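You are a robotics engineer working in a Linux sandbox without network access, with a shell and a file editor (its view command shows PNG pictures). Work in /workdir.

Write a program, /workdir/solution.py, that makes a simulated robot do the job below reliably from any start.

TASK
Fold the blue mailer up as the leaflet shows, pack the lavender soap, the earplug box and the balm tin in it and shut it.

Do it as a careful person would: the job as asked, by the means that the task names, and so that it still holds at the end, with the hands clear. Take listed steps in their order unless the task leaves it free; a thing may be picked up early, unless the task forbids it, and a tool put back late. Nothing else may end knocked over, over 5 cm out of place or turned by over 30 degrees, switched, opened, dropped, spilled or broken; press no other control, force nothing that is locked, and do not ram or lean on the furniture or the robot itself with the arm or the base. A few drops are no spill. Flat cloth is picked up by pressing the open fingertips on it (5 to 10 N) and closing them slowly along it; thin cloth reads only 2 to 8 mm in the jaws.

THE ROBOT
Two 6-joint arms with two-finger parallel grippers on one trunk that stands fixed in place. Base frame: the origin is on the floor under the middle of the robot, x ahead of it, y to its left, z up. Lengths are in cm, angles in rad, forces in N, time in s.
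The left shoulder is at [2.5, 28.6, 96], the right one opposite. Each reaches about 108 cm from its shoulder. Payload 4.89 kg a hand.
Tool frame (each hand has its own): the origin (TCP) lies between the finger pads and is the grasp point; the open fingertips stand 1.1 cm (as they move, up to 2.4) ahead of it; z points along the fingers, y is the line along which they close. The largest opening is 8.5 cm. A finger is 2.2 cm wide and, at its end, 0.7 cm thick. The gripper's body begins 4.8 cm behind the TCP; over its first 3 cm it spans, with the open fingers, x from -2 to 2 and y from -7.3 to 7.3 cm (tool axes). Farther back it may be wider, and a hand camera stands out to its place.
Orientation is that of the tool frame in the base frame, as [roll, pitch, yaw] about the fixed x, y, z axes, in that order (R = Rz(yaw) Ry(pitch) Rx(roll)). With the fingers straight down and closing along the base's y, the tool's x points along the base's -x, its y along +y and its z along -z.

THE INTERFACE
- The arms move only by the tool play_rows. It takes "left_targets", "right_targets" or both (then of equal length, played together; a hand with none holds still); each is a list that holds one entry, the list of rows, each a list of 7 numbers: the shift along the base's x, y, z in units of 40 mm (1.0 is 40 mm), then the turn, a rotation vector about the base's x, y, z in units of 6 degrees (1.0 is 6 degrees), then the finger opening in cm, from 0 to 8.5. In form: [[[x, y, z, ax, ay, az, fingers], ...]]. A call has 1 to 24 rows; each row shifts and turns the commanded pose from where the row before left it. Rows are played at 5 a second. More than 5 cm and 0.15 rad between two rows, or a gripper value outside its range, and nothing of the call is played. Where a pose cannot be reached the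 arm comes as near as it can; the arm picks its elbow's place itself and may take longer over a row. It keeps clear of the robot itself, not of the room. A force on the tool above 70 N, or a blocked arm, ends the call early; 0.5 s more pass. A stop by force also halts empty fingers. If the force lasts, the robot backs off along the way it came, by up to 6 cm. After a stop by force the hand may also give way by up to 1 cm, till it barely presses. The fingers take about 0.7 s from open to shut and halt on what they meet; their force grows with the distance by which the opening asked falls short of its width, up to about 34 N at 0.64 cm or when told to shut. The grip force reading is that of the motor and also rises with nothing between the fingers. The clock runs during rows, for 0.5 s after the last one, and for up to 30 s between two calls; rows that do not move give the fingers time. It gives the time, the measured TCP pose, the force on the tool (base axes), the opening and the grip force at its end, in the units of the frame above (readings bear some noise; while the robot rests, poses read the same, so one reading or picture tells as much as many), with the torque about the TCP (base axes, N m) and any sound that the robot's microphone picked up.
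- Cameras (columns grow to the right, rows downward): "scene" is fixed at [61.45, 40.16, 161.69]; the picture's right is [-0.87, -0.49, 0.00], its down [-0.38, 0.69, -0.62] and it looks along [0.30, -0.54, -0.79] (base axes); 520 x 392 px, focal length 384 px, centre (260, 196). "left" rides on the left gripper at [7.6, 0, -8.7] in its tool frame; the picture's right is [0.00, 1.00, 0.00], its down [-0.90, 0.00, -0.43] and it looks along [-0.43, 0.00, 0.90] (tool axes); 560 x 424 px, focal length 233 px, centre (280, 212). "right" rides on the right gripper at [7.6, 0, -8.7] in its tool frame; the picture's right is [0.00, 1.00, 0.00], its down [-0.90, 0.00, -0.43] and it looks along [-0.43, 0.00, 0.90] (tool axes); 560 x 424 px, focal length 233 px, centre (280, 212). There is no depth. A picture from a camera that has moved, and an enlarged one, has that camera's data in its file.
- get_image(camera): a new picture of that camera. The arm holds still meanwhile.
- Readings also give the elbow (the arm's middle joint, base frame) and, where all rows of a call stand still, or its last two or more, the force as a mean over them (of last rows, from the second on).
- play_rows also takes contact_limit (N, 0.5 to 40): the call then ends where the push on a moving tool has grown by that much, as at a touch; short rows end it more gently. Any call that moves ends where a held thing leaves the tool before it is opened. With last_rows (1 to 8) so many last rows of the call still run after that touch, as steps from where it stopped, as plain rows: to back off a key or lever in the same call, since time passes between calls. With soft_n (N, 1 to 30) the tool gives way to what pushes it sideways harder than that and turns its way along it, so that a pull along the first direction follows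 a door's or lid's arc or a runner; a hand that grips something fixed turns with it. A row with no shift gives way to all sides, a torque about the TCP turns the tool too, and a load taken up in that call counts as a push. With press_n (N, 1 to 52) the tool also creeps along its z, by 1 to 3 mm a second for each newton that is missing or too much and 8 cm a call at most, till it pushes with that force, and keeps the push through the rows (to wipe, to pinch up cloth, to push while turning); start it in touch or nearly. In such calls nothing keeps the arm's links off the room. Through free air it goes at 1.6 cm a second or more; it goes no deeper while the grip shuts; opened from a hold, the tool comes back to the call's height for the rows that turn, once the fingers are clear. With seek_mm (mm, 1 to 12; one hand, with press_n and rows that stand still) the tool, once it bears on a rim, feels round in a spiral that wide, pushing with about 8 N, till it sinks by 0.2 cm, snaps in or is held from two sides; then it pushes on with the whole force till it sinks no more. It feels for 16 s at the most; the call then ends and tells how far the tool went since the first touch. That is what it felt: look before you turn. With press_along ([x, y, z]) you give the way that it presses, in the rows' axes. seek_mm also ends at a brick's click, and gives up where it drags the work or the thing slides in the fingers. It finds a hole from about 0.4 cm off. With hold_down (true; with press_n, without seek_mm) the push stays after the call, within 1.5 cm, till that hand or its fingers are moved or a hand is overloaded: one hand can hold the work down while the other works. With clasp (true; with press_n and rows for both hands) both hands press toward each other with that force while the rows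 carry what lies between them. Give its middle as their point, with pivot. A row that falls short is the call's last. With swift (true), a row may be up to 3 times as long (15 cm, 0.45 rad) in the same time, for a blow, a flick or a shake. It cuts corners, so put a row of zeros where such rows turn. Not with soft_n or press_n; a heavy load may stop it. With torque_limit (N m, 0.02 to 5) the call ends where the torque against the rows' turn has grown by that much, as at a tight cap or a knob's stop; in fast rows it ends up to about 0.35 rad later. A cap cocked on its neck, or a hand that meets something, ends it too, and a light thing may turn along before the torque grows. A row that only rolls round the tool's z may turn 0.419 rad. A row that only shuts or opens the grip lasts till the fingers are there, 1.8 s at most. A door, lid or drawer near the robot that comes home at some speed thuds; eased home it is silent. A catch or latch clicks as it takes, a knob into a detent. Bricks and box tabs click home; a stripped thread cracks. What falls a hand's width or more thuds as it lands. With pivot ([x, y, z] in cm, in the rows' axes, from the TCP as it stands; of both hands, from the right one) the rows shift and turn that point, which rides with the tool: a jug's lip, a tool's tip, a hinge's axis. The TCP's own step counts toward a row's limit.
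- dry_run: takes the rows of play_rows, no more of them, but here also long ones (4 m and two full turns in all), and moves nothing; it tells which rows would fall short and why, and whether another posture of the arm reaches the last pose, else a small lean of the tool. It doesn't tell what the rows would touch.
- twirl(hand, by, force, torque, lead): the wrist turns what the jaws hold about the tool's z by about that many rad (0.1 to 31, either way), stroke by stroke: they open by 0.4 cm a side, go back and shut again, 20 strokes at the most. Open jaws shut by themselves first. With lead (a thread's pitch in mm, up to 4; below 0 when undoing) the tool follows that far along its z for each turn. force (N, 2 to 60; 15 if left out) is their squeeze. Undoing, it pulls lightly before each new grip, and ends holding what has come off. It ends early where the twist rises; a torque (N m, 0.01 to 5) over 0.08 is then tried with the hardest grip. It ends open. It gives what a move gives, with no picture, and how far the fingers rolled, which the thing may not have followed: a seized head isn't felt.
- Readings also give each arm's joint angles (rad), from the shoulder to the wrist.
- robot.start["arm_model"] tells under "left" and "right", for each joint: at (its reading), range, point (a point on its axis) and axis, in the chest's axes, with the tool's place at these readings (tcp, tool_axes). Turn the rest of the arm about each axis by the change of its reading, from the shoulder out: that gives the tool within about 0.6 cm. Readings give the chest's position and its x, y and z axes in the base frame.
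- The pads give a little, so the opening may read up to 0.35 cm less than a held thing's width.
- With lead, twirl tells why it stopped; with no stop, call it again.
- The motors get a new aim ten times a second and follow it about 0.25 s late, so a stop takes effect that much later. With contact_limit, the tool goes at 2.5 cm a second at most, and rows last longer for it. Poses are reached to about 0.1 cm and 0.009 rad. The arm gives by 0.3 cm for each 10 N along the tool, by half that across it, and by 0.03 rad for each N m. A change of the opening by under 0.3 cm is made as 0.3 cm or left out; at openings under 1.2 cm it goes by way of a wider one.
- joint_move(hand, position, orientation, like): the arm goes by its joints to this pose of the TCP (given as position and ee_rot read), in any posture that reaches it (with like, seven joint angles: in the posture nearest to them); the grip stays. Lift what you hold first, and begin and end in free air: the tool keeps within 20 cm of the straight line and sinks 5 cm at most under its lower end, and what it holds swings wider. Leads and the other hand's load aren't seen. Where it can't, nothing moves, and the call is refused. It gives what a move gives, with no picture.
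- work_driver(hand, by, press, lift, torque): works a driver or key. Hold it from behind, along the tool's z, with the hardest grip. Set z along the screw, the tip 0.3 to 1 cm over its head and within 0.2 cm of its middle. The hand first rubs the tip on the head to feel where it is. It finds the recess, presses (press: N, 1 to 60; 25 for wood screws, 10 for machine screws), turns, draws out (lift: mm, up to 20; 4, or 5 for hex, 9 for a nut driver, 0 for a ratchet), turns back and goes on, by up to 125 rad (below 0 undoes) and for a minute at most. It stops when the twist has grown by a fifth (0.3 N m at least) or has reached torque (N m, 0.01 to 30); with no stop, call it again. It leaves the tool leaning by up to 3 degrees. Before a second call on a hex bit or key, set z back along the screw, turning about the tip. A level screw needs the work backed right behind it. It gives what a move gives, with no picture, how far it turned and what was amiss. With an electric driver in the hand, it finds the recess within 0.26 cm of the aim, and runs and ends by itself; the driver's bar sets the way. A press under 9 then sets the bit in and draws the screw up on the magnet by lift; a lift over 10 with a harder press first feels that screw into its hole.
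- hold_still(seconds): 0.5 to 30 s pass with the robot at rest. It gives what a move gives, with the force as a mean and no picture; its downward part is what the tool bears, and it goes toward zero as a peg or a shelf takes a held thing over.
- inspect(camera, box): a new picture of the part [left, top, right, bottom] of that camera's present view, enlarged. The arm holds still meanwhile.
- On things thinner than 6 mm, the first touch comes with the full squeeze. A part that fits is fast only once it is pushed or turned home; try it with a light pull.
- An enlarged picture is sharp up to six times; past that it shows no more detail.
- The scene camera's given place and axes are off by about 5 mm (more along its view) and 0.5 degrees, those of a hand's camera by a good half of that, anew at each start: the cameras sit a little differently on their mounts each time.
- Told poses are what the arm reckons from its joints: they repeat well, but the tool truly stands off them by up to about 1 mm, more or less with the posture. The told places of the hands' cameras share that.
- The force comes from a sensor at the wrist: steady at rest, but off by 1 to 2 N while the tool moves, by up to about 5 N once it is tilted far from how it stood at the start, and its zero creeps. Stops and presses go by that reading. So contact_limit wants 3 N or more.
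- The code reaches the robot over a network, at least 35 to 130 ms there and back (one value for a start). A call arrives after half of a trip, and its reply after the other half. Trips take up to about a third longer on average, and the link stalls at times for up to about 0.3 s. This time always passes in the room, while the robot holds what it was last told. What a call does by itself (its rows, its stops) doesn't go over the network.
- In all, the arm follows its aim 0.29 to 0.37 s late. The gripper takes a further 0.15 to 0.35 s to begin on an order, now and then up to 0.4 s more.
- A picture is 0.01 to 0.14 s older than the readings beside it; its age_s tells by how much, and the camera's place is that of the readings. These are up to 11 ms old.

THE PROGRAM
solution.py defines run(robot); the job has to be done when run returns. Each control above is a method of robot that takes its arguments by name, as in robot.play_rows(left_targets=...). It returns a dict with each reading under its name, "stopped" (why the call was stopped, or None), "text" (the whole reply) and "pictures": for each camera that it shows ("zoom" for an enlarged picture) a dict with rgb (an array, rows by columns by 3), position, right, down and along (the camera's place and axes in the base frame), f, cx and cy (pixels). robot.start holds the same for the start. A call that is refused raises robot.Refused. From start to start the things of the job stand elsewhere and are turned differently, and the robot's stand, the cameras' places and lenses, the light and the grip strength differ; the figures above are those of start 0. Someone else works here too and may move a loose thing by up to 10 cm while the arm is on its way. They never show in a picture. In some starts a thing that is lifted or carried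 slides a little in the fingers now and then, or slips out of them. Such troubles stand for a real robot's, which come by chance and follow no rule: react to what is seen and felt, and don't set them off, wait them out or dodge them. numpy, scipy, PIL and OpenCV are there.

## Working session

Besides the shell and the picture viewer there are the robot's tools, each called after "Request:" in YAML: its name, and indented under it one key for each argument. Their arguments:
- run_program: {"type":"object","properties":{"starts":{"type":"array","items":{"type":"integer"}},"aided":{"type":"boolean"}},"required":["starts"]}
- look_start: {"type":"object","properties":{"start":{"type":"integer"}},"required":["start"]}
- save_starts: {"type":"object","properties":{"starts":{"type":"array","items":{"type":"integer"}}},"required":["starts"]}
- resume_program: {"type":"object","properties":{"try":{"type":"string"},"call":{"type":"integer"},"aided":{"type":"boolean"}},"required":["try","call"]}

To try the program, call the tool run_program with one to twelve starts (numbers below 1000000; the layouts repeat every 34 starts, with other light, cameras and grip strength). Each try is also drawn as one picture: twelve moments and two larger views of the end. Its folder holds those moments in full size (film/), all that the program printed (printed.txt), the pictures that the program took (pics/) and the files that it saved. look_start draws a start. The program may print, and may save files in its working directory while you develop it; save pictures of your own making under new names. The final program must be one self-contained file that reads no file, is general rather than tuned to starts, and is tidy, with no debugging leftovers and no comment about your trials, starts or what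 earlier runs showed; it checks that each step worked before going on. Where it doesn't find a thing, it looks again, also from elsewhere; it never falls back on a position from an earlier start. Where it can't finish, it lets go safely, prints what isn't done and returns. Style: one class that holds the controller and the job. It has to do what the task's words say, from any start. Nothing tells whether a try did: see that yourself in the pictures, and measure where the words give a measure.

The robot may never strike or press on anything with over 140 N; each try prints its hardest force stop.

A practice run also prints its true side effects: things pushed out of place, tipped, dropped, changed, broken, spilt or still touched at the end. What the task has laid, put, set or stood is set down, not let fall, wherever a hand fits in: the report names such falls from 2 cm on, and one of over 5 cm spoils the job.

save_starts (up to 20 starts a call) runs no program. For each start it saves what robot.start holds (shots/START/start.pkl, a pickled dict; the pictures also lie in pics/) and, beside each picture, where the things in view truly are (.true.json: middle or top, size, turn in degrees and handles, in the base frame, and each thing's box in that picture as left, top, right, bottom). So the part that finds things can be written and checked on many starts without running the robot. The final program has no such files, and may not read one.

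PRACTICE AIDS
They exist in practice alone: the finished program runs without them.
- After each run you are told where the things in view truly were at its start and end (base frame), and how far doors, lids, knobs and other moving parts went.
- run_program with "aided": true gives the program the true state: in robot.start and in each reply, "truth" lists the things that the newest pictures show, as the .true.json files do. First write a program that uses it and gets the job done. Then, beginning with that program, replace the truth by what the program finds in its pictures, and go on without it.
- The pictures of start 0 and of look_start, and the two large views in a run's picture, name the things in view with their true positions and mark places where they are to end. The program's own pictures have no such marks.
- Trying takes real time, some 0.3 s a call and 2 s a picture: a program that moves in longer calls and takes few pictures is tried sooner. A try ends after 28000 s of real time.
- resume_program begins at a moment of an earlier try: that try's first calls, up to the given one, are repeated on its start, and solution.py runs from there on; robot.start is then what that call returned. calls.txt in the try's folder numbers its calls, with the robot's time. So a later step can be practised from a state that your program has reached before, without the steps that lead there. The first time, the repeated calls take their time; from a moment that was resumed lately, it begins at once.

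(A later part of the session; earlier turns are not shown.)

```bash
cd /workdir; ls; ls dev dev/src; wc -l dev/src/*
```

```text
dev
pics
runs
shots
solution.py
start0
view
dev:
check.py
crop.py
d.sh
drop.py
edges.json
edit.py
fake.py
fake2.py
fg.py
final.py
final_052.py
final_054.py
g1.py
g2.py
g3.py
inject.py
lib.py
lib2.py
looks.py
mk.sh
mk2.sh
mont.py
mosaic.py
off.py
p.sh
reach.py
res.sh
sheet.py
shots.py
src
src_037
src_042
src_045
src_048
src_052
src_054
state.py
steps.py
steps_v1.py
sum.sh
t.py
util.py
v.py
wrap.py

dev/src:
a_head.py
b_control.py
c_sight.py
d_job.py
  258 dev/src/a_head.py
  193 dev/src/b_control.py
  224 dev/src/c_sight.py
  720 dev/src/d_job.py
 1395 total
```

```bash
cd /workdir; cat dev/src/a_head.py dev/src/b_control.py
```

```text
"""Folds the blue mailer, packs the soap, the earplug box and the balm tin in it and shuts it.

Lengths are in cm, angles in degrees. The mailer's frame has its origin on the table under the middle
of the base: u runs from the front wall to the back wall, v to the left, z up. A hand's pose is
(position of the TCP, rotation, opening) in the robot's base frame.

The blank is folded with its front overhanging the table's edge, where a finger can get under the card.
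The card springs back, so each crease is bent well past the angle at which it is to stay.
"""
import itertools
import re
from functools import partial

import cv2
import numpy as np
from scipy.optimize import least_squares
from scipy.spatial.distance import cdist
from scipy.spatial.transform import Rotation

SIDE = {"left": 1, "right": -1}
OTHER = {"left": "right", "right": "left"}
ENDS = {"front wall": -1, "back wall": 1}
UP = np.array([0.0, 0.0, 1.0])
FINGERS_DOWN = np.diag([-1.0, 1.0, -1.0])
OPEN = 8.5
TRIES = 3  # of each step

TABLE_HEIGHT = 74.0
CARD = 0.3
FOLDING_INSET = 2.9  # of the base's middle from the table's edge
PACKING_INSET = 8.0
MAT = 10.0  # the side of a square under each of the goods that covers its mat

# In the order of packing. Each has a white label on top, in a border of its own hue that is as much
# greener than grey as its tint tells.
GOODS = {
    "lavender soap": {"size": (7.0, 4.8, 1.8), "label": (6.1, 4.0), "round": False, "hue": 270, "tint": -0.25},
    "earplug box": {"size": (5.6, 3.6, 1.7), "label": (4.9, 2.95), "round": False, "hue": 28, "tint": 0.02},
    "balm tin": {"size": (4.3, 4.3, 1.7), "label": (3.45, 3.45), "round": True, "hue": 130, "tint": 0.22},
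}


def blank_panels():
    """Gives each panel of the flat blank: its parent, a point on its crease, the way out and its outline."""
    def whole(half):
        return half + [(u, -v) for u, v in reversed(half)]

    def strip(near, far, half_near, half_far):
        return [(-half_near, near), (half_near, near), (half_far, far), (-half_far, far)]

    ear = [(5.45, 8.05), (12.6, 8.05), (12.5, 10.3), (11.1, 12.75), (5.9, 12.75), (5.5, 12.4)]
    wing = [(13.1, 7.3), (22.2, 7.3), (19.85, 14.05), (17.4, 14.05), (15.8, 12.6), (14.8, 11.5), (13.8, 9.9),
            (13.3, 8.6)]
    panels = {
        "base": (None, (0, 0), (1, 0), whole([(-5.15, 8.3), (5.15, 8.3)])),
        "front wall": ("base", (-5.15, 0), (-1, 0),
                       whole([(-11.85, 0.3), (-12.3, 0.9), (-12.85, 1.05), (-12.85, 8.05), (-5.15, 8.05)])),
        "back wall": ("base", (5.15, 0), (1, 0), whole([(5.15, 8.05), (12.9, 8.05)])),
        "lid": ("back wall", (12.9, 0), (1, 0), whole([(12.9, 7.3), (22.85, 7.3)])),
        "flap": ("lid", (22.85, 0), (1, 0),
                 whole([(22.85, 6.8), (27.6, 6.8), (28.7, 6.47), (29.62, 5.55), (29.95, 4.4)])),
    }
    for side, k in SIDE.items():
        for name, parent, crease, outline in [
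            ("front ear", "front wall", 8.05, [(-u, v) for u, v in ear]),
            ("back ear", "back wall", 8.05, ear),
            ("wing", "lid", 7.3, wing),
            ("outer wall", "base", 8.3, strip(8.3, 16.1, 5.3, 5.3)),
            ("wall top", f"{side} outer wall", 16.1, strip(16.1, 16.7, 4.95, 4.95)),
            ("inner wall", f"{side} wall top", 16.7, strip(16.7, 24.25, 4.95, 4.6)),
        ]:
            panels[f"{side} {name}"] = (parent, (0, k * crease), (0, k), [(u, k * v) for u, v in outline])
    return panels


PANELS = blank_panels()
SIDE_PANELS = ("outer wall", "wall top", "inner wall", "front ear", "back ear")


def blank_samples():
    """Gives the corners, points along the outer rims and points within the faces, as rows (panel, u, v, ...).

    A rim's row also holds the way out of its panel."""
    corners, rims, faces = [], [], []
    for index, (parent, _, away, outline) in enumerate(PANELS.values()):
        outline = np.float32(outline)
        sense = np.sign(cv2.contourArea(outline, oriented=True))
        corners += [(index, *corner) for corner in outline]
        for a, b in zip(outline, np.roll(outline, -1, axis=0)):
            length = np.linalg.norm(b - a)
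            out = sense * np.array([b[1] - a[1], a[0] - b[0]]) / length
            count = 0 if parent and out @ away < -0.999 else int(length / 0.7)
            rims += [(index, *(a + (b - a) * (i + 0.5) / count), *out) for i in range(count)]
        grid = [np.arange(low + 0.8, high, 2.0) for low, high in zip(outline.min(0), outline.max(0))]
        faces += [(index, u, v) for u, v in itertools.product(*grid)
                  if cv2.pointPolygonTest(outline, (float(u), float(v)), False) > 0]
    return np.array(corners), np.array(rims), np.array(faces)


CORNERS, RIMS, FACES = blank_samples()


def vec(*values):
    return np.array(values, float)


def unit(vector):
    return np.asarray(vector, float) / np.linalg.norm(vector)


def sind(angle):
    return np.sin(np.radians(angle))


def cosd(angle):
    return np.cos(np.radians(angle))


def wrap(angle, period=360):
    return (angle + period / 2) % period - period / 2


def span(start, end, count):
    """Gives even steps from start, which is left out, to end."""
    return np.linspace(start, end, count + 1)[1:]


def turned(rotation_vector):
    return Rotation.from_rotvec(rotation_vector, degrees=True).as_matrix()


def turn_between(before, after):
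    return Rotation.from_matrix(after @ before.T).as_rotvec(degrees=True)


def orient(lean=(0, 0), yaw=0):
    """Gives the rotation of a hand whose body leans toward +x and +y; at yaw 0 its camera faces the robot."""
    return turned([-lean[1], lean[0], 0]) @ turned(yaw * UP) @ FINGERS_DOWN


def lean_and_yaw(rotation):
    body = -rotation[:, 2]
    level = max(np.hypot(body[0], body[1]), 1e-9)
    lean = body[:2] / level * np.degrees(np.arctan2(level, body[2]))
    rest = orient(lean).T @ rotation
    return lean, -np.degrees(np.arctan2(rest[1, 0], rest[0, 0]))


def lowered(pose, depth):
    return pose[0] - depth * UP, *pose[1:]


def finger_reach(opening):
    """Gives how far the fingertips stand ahead of the TCP."""
    return np.sqrt(5.75 ** 2 - (opening / 2 - 0.57) ** 2) - 3.32


def box_gap(points, place, size):
    """Gives how near points come to a rectangle of that size at an x, y and yaw; below 0 if within it."""
    beyond = np.abs((points - place[:2]) @ turned(place[2] * UP)[:2, :2]) - vec(*size[:2]) / 2
    return np.min(np.linalg.norm(np.maximum(beyond, 0), axis=1) + np.minimum(beyond.max(axis=1), 0))


def arm_posture(hand, position, rotation):
    """Gives the places of the arm's joints for a pose, the yaw that they add up to and whether it is in easy reach."""
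    k = SIDE[hand]
    shoulder, z = vec(6, 42 * k, 96), rotation[:, 2]
    wrist = position - 24.2 * z
    x, y, _ = wrist - shoulder
    heading = np.degrees(np.arctan2(y, x) + np.arcsin(13.4 * k / np.hypot(x, y)))
    ahead, across = vec(cosd(heading), sind(heading), 0), vec(-sind(heading), cosd(heading), 0)
    link = unit(np.cross(z, across))
    knuckle = wrist - 10 * link
    out, up = (knuckle - shoulder) @ ahead, knuckle[2] - shoulder[2]
    bend = np.arccos(np.clip((out ** 2 + up ** 2 - 42.5 ** 2 - 39.2 ** 2) / (2 * 42.5 * 39.2), -1, 1))
    lift = np.arctan2(out, up) - np.arctan2(39.2 * np.sin(bend), 42.5 + 39.2 * np.cos(bend))
    elbow = shoulder + 42.5 * (np.sin(lift) * ahead + np.cos(lift) * UP)
    roll = np.degrees(np.arctan2(-rotation[:, 0] @ np.cross(z, link), -rotation[:, 0] @ link))
    easy = np.hypot(out, up) < 81.4 and bend < 2.66 and knuckle[0] > 22.5 and abs(z @ across) < 0.97 and abs(roll) < 172
    aside = 13.4 * k * across
    return {"forearm": [wrist, knuckle, knuckle + aside, elbow], "upper arm": [shoulder - aside, elbow - aside],
            "yaw": heading - roll, "easy": easy}


def arm_spheres(hand, pose):
    """Gives rows (x, y, z, radius) that cover the fingers (the first ten), the hand and the arm."""
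    position, rotation, opening = pose
    tip, half = finger_reach(opening), opening / 2
    finger = [(half + 0.4, tip - 0.9, 1.1), (half + 0.7, tip - 2.6, 1.3), (half + 1.2, tip - 4.5, 1.7),
              (3 + half / 2, -4.2, 2), (4.6, -6.3, 2.2)]
    body = [(0, -8.5, 4), (0, -12, 4.4), (0, -16, 4.4), (0, -20, 4.8),
            (8, -9.2, 2.2), (5, -11, 1.5), (-4.5, -10.5, 2.2)]
    spheres = np.array([(0, k * y, z, r) for k in (1, -1) for y, z, r in finger] + [(x, 0, z, r) for x, z, r in body])
    spheres[:, :3] = position + spheres[:, :3] @ rotation.T
    posture = arm_posture(hand, position, rotation)
    joints = posture["forearm"]
    forearm = [(*(a + (b - a) * i / count), 5 if i else 5.8)
               for a, b, count in zip(joints, joints[1:], (2, 2, 7)) for i in range(count)]
    upper_arm = [(*point, 8) for point in np.linspace(*posture["upper arm"], 8)]
    return np.vstack([spheres, forearm, upper_arm])


def sphere_gap(these, those):
    return np.min(cdist(these[:, :3], those[:, :3]) - these[:, 3:] - those[:, 3])


def project(picture, points):
    """Gives the columns and rows at which points show in a picture."""
    local = (points - picture["position"]) @ picture["axes"]
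    depth = np.maximum(local[..., 2:], 1e-3)
    return picture["f"] * local[..., :2] / depth + picture["centre"]


def on_level(picture, pixels, z):
    """Gives the x and y at which pixels' rays meet a level plane."""
    rays = np.c_[(pixels - picture["centre"]) / picture["f"], np.ones(len(pixels))] @ picture["axes"].T
    return picture["position"][:2] + rays[:, :2] * (z - picture["position"][2]) / np.minimum(rays[:, 2:], -1e-3)


def sample(image, pixels, outside=0.0):
    """Gives an image's values at an array (m, n, 2) of places between its pixels."""
    pixels = np.float32(np.clip(pixels, -1e4, 1e4))
    return cv2.remap(image, pixels[..., 0], pixels[..., 1], cv2.INTER_LINEAR, borderValue=outside)


def panel_frames(place, table, angles):
    """Gives the rotations and shifts that take each panel from the flat blank to the base frame."""
    frames = {None: (turned(place[2] * UP), vec(place[0], place[1], table + CARD / 2))}
    for (name, (parent, crease, out, _)), angle in zip(PANELS.items(), angles):
        rotation, shift = frames[parent]
        crease, out = vec(*crease, 0), vec(*out, 0)
        along = vec(out[1], -out[0], 0)
        fold = (np.outer(along, along) + np.outer(cosd(angle) * out + sind(angle) * UP, out)
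                + np.outer(cosd(angle) * UP - sind(angle) * out, UP))
        frames[name] = (rotation @ fold, shift + rotation @ (crease - fold @ crease))
    return tuple(np.array([frames[name][i] for name in PANELS]) for i in (0, 1))


def panel_points(frames, samples, eye):
    """Gives where rows (panel, u, v) lie, each on the face of its panel that is turned to the eye."""
    rotations, shifts = (part[samples[:, 0].astype(int)] for part in frames)
    points = shifts + rotations[:, :, 0] * samples[:, 1:2] + rotations[:, :, 1] * samples[:, 2:3]
    normals = rotations[:, :, 2]
    return points + normals * CARD / 2 * np.sign(np.sum((eye - points) * normals, axis=1, keepdims=True))


def silhouette(picture, frames):
    mask = np.zeros(picture["card"].shape, np.float32)
    points = panel_points(frames, CORNERS, picture["position"])
    ahead = (points - picture["position"]) @ picture["axes"][:, 2] > 1
    pixels = project(picture, points)
    for index in range(len(PANELS)):
        own = CORNERS[:, 0] == index
        if ahead[own].all():
            cv2.fillPoly(mask, [np.int32(pixels[own] * 8)], 1.0, shift=3)
    return mask


class MailerJob:
    """Holds the arms' controller, what is known of the table and the mailer, and the steps of the job.

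    A step that finds something amiss raises RuntimeError."""

    def __init__(self, robot):
        self.robot = robot
        self.reading = dict(robot.start)
        self.aim = {hand: self.pose(hand) for hand in SIDE}
        self.mounts = {hand: np.zeros(6) for hand in SIDE}  # each camera's shift and turn on its mount
        self.table = TABLE_HEIGHT
        self.edge = 0.0
        self.place = np.zeros(3)  # the mailer's x, y and turn
        self.angles = dict.fromkeys(PANELS, 0.0)
        self.ear_gap = 0.15  # the u at which the tips of the ears are pinched
        self.goods = {}  # x, y, top and yaw of those that were seen on the table
        self.stack = CARD  # the height to which the tray is filled
        self.clicks = 0
        self.clicks_before = {}  # how many had been heard when each side was first rolled in

    # ----- Control -----

    def call(self, control, **arguments):
        reply = getattr(self.robot, control)(**arguments)
        self.reading.update(reply)
        self.clicks += len(re.findall(r"heard:.*click", reply["text"]))
        return reply

    def wait(self, seconds):
        self.call("hold_still", seconds=seconds)

    def pose(self, hand):
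        rotation = Rotation.from_euler("xyz", self.reading[f"{hand}_ee_rot"]).as_matrix()
        return vec(*self.reading[f"{hand}_position"]), rotation, float(np.clip(self.width(hand), 0, OPEN))

    def width(self, hand):
        return self.reading[f"{hand}_gripper_width"]

    def press(self, hand):
        """Gives the force with which the hand bears down."""
        return self.reading[f"{hand}_ft_force"][2]

    def tips(self, point, lean=(0, 0), yaw=0, opening=0, face=None, rim=None, rotation=None, place=None):
        """Gives the pose that has the middle of the fingertips at a point of the mailer's frame.

        With face, a normal, the fingers are shifted along it till they just touch the plane through the
        point; rim, a direction and a distance, tells where that plane ends."""
        rotation = orient(lean, yaw) if rotation is None else rotation
        point = vec(*point)
        if face is not None:
            back = np.arange(0, 5.01 if rim else 0.7, 0.1)
            half = opening / 2 + np.interp(back, [0, 0.55, 0.6, 3, 5], [0.75, 0.75, 1.4, 1.45, 3.2])
            hull = np.vstack([np.c_[0 * back + x, k * half, -back] for x in (-1.1, 1.1) for k in (-1, 1)]) @ rotation.T
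            if rim:
                hull = hull[hull @ rim[0] <= rim[1]]
            point = point - unit(face) * (hull @ unit(face)).min()
        x, y, turn = self.place if place is None else place
        axes = turned(turn * UP)
        tip = vec(x, y, self.table) + axes @ point
        return tip - axes @ rotation[:, 2] * finger_reach(opening), axes @ rotation, opening

    def inner_pad(self, hand, point, lean, opening):
        """Gives the pose in which the finger nearer to the mailer's middle has its pad's end at the point."""
        rotation = orient(lean)
        return self.tips(vec(*point) + SIDE[hand] * rotation[:, 1] * opening / 2, lean, opening=opening)

    @staticmethod
    def rows_through(starts, paths, step):
        """Cuts the hands' paths into poses a row apart, with yaws that keep the wrists inside their range."""
        def coordinates(hand, pose):
            lean, yaw = lean_and_yaw(pose[1])
            about = arm_posture(hand, *pose[:2])["yaw"]
            return np.r_[pose[0], lean, about + wrap(yaw - about)]

        rows = [{hand: starts[hand] for hand in paths}]
        for index in range(max(map(len, paths.values()))):
            goals = {hand: path[min(index, len(path) - 1)] for hand, path in paths.items()}
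            legs = {hand: (coordinates(hand, rows[-1][hand]), coordinates(hand, goals[hand])) for hand in paths}
            count = 1
            for a, b in legs.values():
                tenth = a + (b - a) / 10
                turn = 10 * np.linalg.norm(turn_between(orient(a[3:5], a[5]), orient(tenth[3:5], tenth[5])))
                count = max(count, int(np.ceil(max(np.linalg.norm((b - a)[:3]) / step, turn / 7.3) - 1e-6)))
            for share in span(0, 1, count):
                between = {hand: a + (b - a) * share for hand, (a, b) in legs.items()}
                rows.append({hand: (c[:3], orient(c[3:5], c[5]), goals[hand][2]) for hand, c in between.items()})
        return rows

    def check_clear(self, poses):
        """Refuses poses that are out of reach, or bring an arm against the table or the other arm."""
        spheres = {hand: arm_spheres(hand, pose) for hand, pose in {**self.aim, **poses}.items()}
        for hand, pose in poses.items():
            x, _, z, radius = spheres[hand][13:].T
            if not arm_posture(hand, *pose[:2])["easy"]:
                raise RuntimeError(f"the {hand} arm can't reach there")
            if np.min(np.hypot(np.maximum(self.edge - x, 0), np.maximum(z - self.table, 0)) - radius) < 1:
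                raise RuntimeError(f"the {hand} arm would meet the table")
        if sphere_gap(*spheres.values()) < -0.5:
            raise RuntimeError("the arms would meet")

    def passes_mailer(self, hand, path):
        """Tells whether a path lies in the hand's reach and keeps well off the mailer."""
        frames = panel_frames(self.place, self.table, self.angles.values())
        card = np.pad(panel_points(frames, np.vstack([RIMS[:, :3], FACES]), 1000 * UP), ((0, 0), (0, 1)))
        poses = (row[hand] for row in self.rows_through({hand: path[0]}, {hand: path}, 2))
        return all(arm_posture(hand, *pose[:2])["easy"] and sphere_gap(arm_spheres(hand, pose), card) > 1.2
                   for pose in poses)

    def move(self, paths, step=4.5, touch=None):
        """Takes each hand in paths through its list of poses, by at most step a row.

        With touch the move ends where the push has grown by that force."""
        for hand in paths:
            unloaded = np.linalg.norm(self.reading[f"{hand}_ft_force"]) < 5
            if unloaded and np.linalg.norm(self.aim[hand][0] - self.pose(hand)[0]) > 0.1:
                self.resync(hand)
        rows = self.rows_through(self.aim, paths, step)
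        for poses in rows[1:]:
            self.check_clear(poses)
        for first in range(0, len(rows) - 1, 24):
            part = rows[first:first + 25]
            arguments = {"contact_limit": touch} if touch else {}
            for hand in paths:
                arguments[f"{hand}_targets"] = [[
                    np.r_[(b[hand][0] - a[hand][0]) / 4, turn_between(a[hand][1], b[hand][1]) / 6, b[hand][2]].tolist()
                    for a, b in zip(part, part[1:])]]
            reply = self.call("play_rows", **arguments)
            self.aim.update(part[-1])
            if reply["stopped"] or "out of reach" in reply["text"]:
                for hand in paths:
                    self.resync(hand)
                lost_hold = re.search(r"row (\d+).*left the tool", str(reply["stopped"]))
                if lost_hold:  # as happens whenever card comes out from between the fingers
                    rest = rows[min(first + int(lost_hold[1]), len(rows) - 1):]
                    self.move({hand: [poses[hand] for poses in rest] for hand in paths}, step, touch)
                elif not (touch and reply["stopped"]):
                    raise RuntimeError(f"a move ended early: {reply['stopped'] or 'out of reach'}")
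                return

    def move_to(self, poses, step=4.5):
        self.move({hand: [pose] for hand, pose in poses.items()}, step)

    def resync(self, hand):
        """Aims on from where the hand is, as the robot does after a stop."""
        self.aim[hand] = (*self.pose(hand)[:2], self.aim[hand][2])

    def push(self, hand, path, step=1.0, limit=12):
        """Takes a hand along a path among the card and gives up where it jams."""
        self.move({hand: path}, step, touch=limit)
        if self.reading["stopped"]:
            raise RuntimeError(f"the {hand} hand is held up")

    def grip(self, hand, opening):
        """Opens or shuts the fingers where they are; gives their width."""
        self.move({hand: [(*self.aim[hand][:2], opening)] * 5})
        return self.width(hand)

    def lookout(self, hand):
        """Gives a pose beside and above the mailer from which the hand's camera sees all of it."""
        k = SIDE[hand]
        return self.tips((-2, k * 26, 24), (0, k * 55), k * 90, place=(*self.place[:2], 0))

    def holds_good(self, hand):
        return self.reading[f"{hand}_grip_force"] > 2 and max(3, self.aim[hand][2] + 0.17) < self.width(hand) < 7.5

    def bear_down(self, poses, force):
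        """Lowers hands onto the card till they hold it down with that force; gives how far under its pose each aims."""
        wanted, depths = {hand: self.press(hand) + force for hand in poses}, dict.fromkeys(poses, 0)
        for _ in range(4):
            self.move({hand: [lowered(pose, depths[hand])] for hand, pose in poses.items()}, 0.5)
            self.note("held")
            if all(self.press(hand) > wanted[hand] - 2 for hand in poses):
                return depths
            for hand in poses:
                depths[hand] += np.clip((wanted[hand] - self.press(hand)) / 18, 0, 0.35)
        raise RuntimeError("a hand finds nothing to hold down")

    def withdraw(self, hand):
        """Sets down what a hand carries, lets go, backs it out along its fingers and takes it to its lookout."""
        position, rotation, opening = self.aim[hand]
        if np.linalg.norm(position - self.lookout(hand)[0]) < 1:
            return
        if self.holds_good(hand):
            self.move({hand: [(vec(*position[:2], self.table + 1.5), rotation, opening)]}, 0.4, touch=3)
        opening = min(OPEN, self.width(hand) + 1.2) if self.width(hand) > 0.15 else 0
        self.grip(hand, opening)
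        position = self.aim[hand][0]
        back = position - 7 * rotation[:, 2]
        if not arm_posture(hand, back, rotation)["easy"]:
            back = position + 7 * UP
        self.move({hand: [(back, rotation, opening)]}, 2)
        self.move({hand: [(vec(*back[:2], max(back[2], self.table + 20)), rotation, opening), self.lookout(hand)]}, 3)
```

```bash
cd /workdir; cat dev/src/c_sight.py
```

```text
    # ----- Sight -----

    def picture(self, camera):
        """Takes a picture and marks its pixels: 1 for blue card, -1 for other things, 0 where an arm is."""
        shot = self.call("get_image", camera=camera)["pictures"][camera]
        rgb = np.float32(shot["rgb"])
        axes = np.column_stack([shot["right"], shot["down"], shot["along"]])
        told = {"camera": camera, "told": (vec(*shot["position"]), axes), "rgb": rgb, "f": shot["f"],
                "centre": vec(shot["cx"], shot["cy"]) - 0.5}
        picture = self.mounted(told, self.mounts)
        height, width = rgb.shape[:2]
        pixels = np.dstack(np.meshgrid(np.arange(1.5, width, 4), np.arange(1.5, height, 4)))
        rays = np.dstack([(pixels - picture["centre"]) / picture["f"], np.ones(pixels.shape[:2])]) @ axes.T
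        rays /= np.linalg.norm(rays, axis=2, keepdims=True)
        spheres = np.vstack([arm_spheres(hand, self.pose(hand)) for hand in SIDE])
        centres, radii = spheres[:, :3] - picture["position"], 1.1 * spheres[:, 3] + 0.2
        tangents = np.sum(centres ** 2, axis=1) - radii ** 2
        hidden = ((rays @ centres.T > np.sqrt(np.abs(tangents))) & (tangents > 10)).any(axis=2)
        picture["free"] = cv2.resize(np.float32(~hidden), (width, height), interpolation=cv2.INTER_NEAREST)
        red, green, blue = cv2.split(cv2.GaussianBlur(rgb, (0, 0), 0.7))
        blueness = np.log((blue + 4) / (red + 4))
        black = (picture["free"] == 0) & (green > 12) & (green < 70)  # the arms' own parts show the colour cast
        cast = np.median(blueness[black]) if black.sum() > 500 else 0
        picture["tint"] = blue - red
        picture["card"] = np.clip((blueness - cast - 0.37) / 0.1, -1, 1) * picture["free"]
        return picture

    def pictures_from(self, poses):
        self.move_to(poses)
        return [self.picture(hand) for hand in poses]

    @staticmethod
    def mounted(picture, mounts):
        """Gives the picture with its camera's place put right for how the camera sits on its mount."""
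        position, axes = picture["told"]
        mount = mounts.get(picture["camera"], np.zeros(6))
        return {**picture, "position": position + axes @ mount[:3], "axes": axes @ turned(mount[3:])}

    def search(self, pictures, reach, sweep):
        """Moves the mailer's model, by up to reach and sweep, to where most of it lies on blue card."""
        body = panel_points(panel_frames((0, 0, 0), self.table, self.angles.values()), FACES, 1000 * UP)[::2]
        for step in (4.0, 1.5, 0.5):
            shifts = np.arange(-reach, reach + 0.01, step)
            shifts = np.array([(x, y, 0) for x in shifts for y in shifts]) + vec(*self.place[:2], 0)
            found = []
            for turn in self.place[2] + np.arange(-sweep, sweep + 0.01, 3 * step):
                points = (body @ turned(turn * UP).T)[None] + shifts[:, None]
                scores = sum(sample(picture["card"], project(picture, points)).sum(axis=1) for picture in pictures)
                found.append((scores.max(), *shifts[scores.argmax(), :2], wrap(turn)))
            self.place = vec(*max(found)[1:])
            reach, sweep = 1.5 * step, 4.5 * step

    def scan(self, pictures, name):
        """Turns one panel of the model to where it covers the most blue card and the least else."""
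        def score(angle):
            frames = panel_frames(self.place, self.table, {**self.angles, name: angle}.values())
            covered = sum(np.vdot(silhouette(picture, frames), picture["card"]) for picture in pictures)
            return covered - 0.7 * abs(angle - self.angles[name])

        self.angles[name] = max([self.angles[name], *np.arange(0.0, 121, 5)], key=score)

    @staticmethod
    def match_rims(picture, frames, reach):
        """Looks for the card's rim within reach pixels of the model's outline.

        Gives the rim samples that were found, their pixels and normals, and how many should have shown."""
        points = panel_points(frames, RIMS, picture["position"])
        rotations = frames[0][RIMS[:, 0].astype(int)]
        outward = rotations[:, :, 0] * RIMS[:, 3:4] + rotations[:, :, 1] * RIMS[:, 4:5]
        pixels = project(picture, points)
        along = project(picture, points + 0.1 * np.cross(rotations[:, :, 2], outward)) - pixels
        normals = along[:, ::-1] * (1, -1) / (np.linalg.norm(along, axis=1, keepdims=True) + 1e-9)
        normals *= np.sign(np.sum(normals * (project(picture, points + 0.1 * outward) - pixels), axis=1, keepdims=True))

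        def across(image, offsets):
            return sample(image, pixels[:, None] + normals[:, None] * np.array(offsets)[:, None])

        model = silhouette(picture, frames)
        rays = points - picture["position"]
        edge_on = np.abs(np.sum(rays * rotations[:, :, 2], axis=1)) < 0.13 * np.linalg.norm(rays, axis=1)
        due = ((across(model, [2.5, 4.5]).max(axis=1) < 0.3) & (across(model, [-2, -3.5]).min(axis=1) > 0.7)
               & (across(picture["free"], [-4, 4]).min(axis=1) > 0.5) & ~edge_on)
        offsets = np.arange(-reach, reach + 0.01, 0.25)
        drop = across(picture["tint"], offsets - 0.75) - across(picture["tint"], offsets + 0.75)
        rim = (across(picture["card"], offsets - 2) > 0.3) & (across(picture["card"], offsets + 2) < -0.3)
        best = np.argmax(np.where(rim, drop * (1 - 0.3 * np.abs(offsets) / reach), 0), axis=1)
        found = due & rim[np.arange(len(best)), best] & (np.abs(offsets[best]) < reach)
        return RIMS[found], (pixels + normals * offsets[best, None])[found], normals[found], due.sum()

    def fit(self, pictures, loose=(), calibrate=False):
        """Fits the mailer's place and folds, and the cameras' mounts if asked, to the card's rims.

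        Gives the share of the model's outline that lies on a rim."""
        def unpack(values):
            return panel_frames(values[:3], self.table, values[3:-12]), dict(zip(SIDE, values[-12:].reshape(2, 6)))

        def state(change):
            values = start.copy()
            values[free] += change * spread[free]
            return values

        def errors(change):
            frames, mounts = unpack(state(change))
            parts = [change]
            for picture, (rims, pixels, normals, _) in zip(pictures, matches):
                view = self.mounted(picture, mounts)
                off = np.sum((project(view, panel_points(frames, rims, view["position"])) - pixels) * normals, axis=1)
                parts.append(off / (1 + (3 * off / reach) ** 2) ** 0.25)
            return np.concatenate(parts)

        start = np.r_[self.place, list(self.angles.values()), np.ravel(list(self.mounts.values()))]
        folds = [20 if name in loose else 2 if self.angles[name] else 0 for name in PANELS]
        spread = np.r_[3, 3, 10, folds, np.full(12, 0.2 if calibrate else 0)]
        free = spread > 0
        change = np.zeros(free.sum())
        for reach in (12, 6, 3, 2):
            frames, mounts = unpack(state(change))
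            matches = [self.match_rims(self.mounted(picture, mounts), frames, reach) for picture in pictures]
            change = least_squares(errors, change, max_nfev=8).x
        values = state(change)
        self.place, self.mounts = values[:3], unpack(values)[1]
        self.angles.update({name: angle for name, angle in zip(PANELS, values[3:-12]) if name in loose})
        return sum(len(match[0]) for match in matches) / max(30, sum(match[3] for match in matches))

    def look(self, hands=tuple(SIDE), loose=(), more=()):
        """Finds the mailer, and the angles of the loose panels, from these hands' lookouts and in more pictures."""
        for _ in range(3):
            pictures = [*self.pictures_from({hand: self.lookout(hand) for hand in hands}), *more]
            more, expected = (), (self.place, dict(self.angles))
            guesses = [(0.4, *expected)]
            for reach in (0, 14):
                self.place, self.angles = expected[0], dict(expected[1])
                if reach:
                    self.search(pictures, reach, 40)
                for name in loose:
                    self.scan(pictures, name)
                share = self.fit(pictures, loose)
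                if share > 0.7:
                    return
                guesses.append((share, self.place, self.angles))
            _, self.place, self.angles = max(guesses, key=lambda guess: guess[0])
        raise RuntimeError("the mailer isn't seen as it should be")

    def confirm(self, hands):
        """Makes sure, just before these hands set to, that the mailer is still as it was seen."""
        frames = panel_frames(self.place, self.table, self.angles.values())
        matches = [self.match_rims(self.picture(hand), frames, 7) for hand in hands]
        self.note("confirm %d/%d" % (sum(len(match[0]) for match in matches), sum(match[3] for match in matches)))
        if sum(len(match[0]) for match in matches) < 0.68 * sum(match[3] for match in matches):
            raise RuntimeError("the mailer has been moved")

    def expect(self, panel, least):
        if self.angles[panel] < least:
            raise RuntimeError(f"the {panel} has sprung back to {self.angles[panel]:.0f} degrees")

    def find_edge(self, pictures):
        """Finds where, going ahead, the grey floor gives way to the wooden table."""
        xs = np.arange(self.place[0] - 30, self.place[0] - 3, 0.05)
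        strip = np.dstack(np.broadcast_arrays(xs[None], self.place[1] + np.arange(-25, 25, 0.5)[:, None], self.table))
        rises = []
        for picture in pictures:
            pixels = project(picture, strip)
            red, _, blue = cv2.split(sample(picture["rgb"], pixels))
            warmth = np.where(sample(picture["card"], pixels) < -0.9, np.log((red + 4) / (blue + 4)), np.nan)
            rises.append(np.nan_to_num(np.clip(warmth[:, 10:] - warmth[:, :-10], -0.5, 0.5)))
        rise = np.vstack(rises).mean(axis=0)
        if rise.max() < 0.04:
            raise RuntimeError("the table's edge isn't seen")
        self.edge = np.average(xs[5:-5], weights=np.maximum(rise - 0.7 * rise.max(), 0))

    def find_good(self, name, pictures, top=2.6):
        """Finds one of the goods by its label or, if that is face down, by its colour.

        Gives its x, y and yaw for a top that high over the table, or None."""
        good, found = GOODS[name], [(1.0, None)]
        for picture in pictures:
            rgb = cv2.GaussianBlur(picture["rgb"], (0, 0), 0.6)
            hue, saturation, _ = cv2.split(cv2.cvtColor(rgb, cv2.COLOR_RGB2HSV))
            own = np.abs(wrap(hue - good["hue"])) < 25
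            whiteness = rgb.min(axis=2)
            whiteness[(whiteness < 80) & (picture["free"] == 0)] = 0  # the arms' own parts
            masks = [(whiteness > level, good["label"]) for level in np.geomspace(30, 240, 20)]
            masks += [(own & (saturation > level), good["size"][:2]) for level in (0.3, 0.45, 0.6, 0.7)]
            for mask, size in masks:
                for contour in cv2.findContours(np.uint8(mask), cv2.RETR_LIST, cv2.CHAIN_APPROX_NONE)[0]:
                    if not 25 < len(contour) < 900 or contour.min() == 0 or np.any(contour + 1 == mask.shape[::-1]):
                        continue
                    pixels = contour[:, 0].astype(float)
                    outline = cv2.convexHull(np.float32(on_level(picture, pixels, self.table + top)))
                    (x, y), sides, yaw = cv2.minAreaRect(outline)
                    misfit = np.abs(np.log((vec(max(sides), min(sides)) + 0.12) / size)).sum() / 0.35
                    if misfit > 1 or not self.edge - 3 < x < self.edge + 48:
                        continue
                    fill = cv2.contourArea(outline) / np.prod(sides)
                    solid = cv2.contourArea(contour) / max(cv2.contourArea(cv2.convexHull(contour)), 1)
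                    misfit += abs(fill - (0.8 if good["round"] else 0.96)) / 0.25 + max(0, 0.9 - solid) / 0.1
                    middle = pixels.mean(axis=0)
                    within, border = (np.median(sample(rgb, (middle + scale * (pixels - middle))[None])[0], axis=0)
                                      for scale in (0.8, 1.14))
                    if size == good["label"]:
                        tint = 1 - (border[0] + border[2]) / (2 * border[1] + 1)
                        misfit += abs(np.clip(tint, -0.25, 0.22) - good["tint"]) / 0.3
                        misfit += max(0, 0.82 - within.min() / within.max()) / 0.1
                        misfit += max(0, border.min() / within.min() - 0.8) / 0.1
                    else:
                        misfit += 0.4 + (not mask[int(middle[1]), int(middle[0])])
                    found.append((misfit, vec(x, y, wrap(yaw + 90 * (sides[1] > sides[0]), 180))))
        self.dev_found = found
        return min(found, key=lambda candidate: candidate[0])[1]

    def over_table(self, aside, x=78):
        """Gives poses from which the hands look straight down on the table, that far to the mailer's sides."""
        place = x, self.place[1], 0
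        return {hand: self.tips((0, k * aside, 28), (-3, k * 5), place=place) for hand, k in SIDE.items()}

    def hunt(self, name):
        """Looks all over the table for one of the goods."""
        for aside, x in ((33, 78), (24, 66), (45, 66), (45, 82), (24, 78)):
            seen = self.find_good(name, self.pictures_from(self.over_table(aside, x)))
            if seen is not None:
                self.goods[name] = seen
                return
        raise RuntimeError(f"the {name} isn't seen")
```

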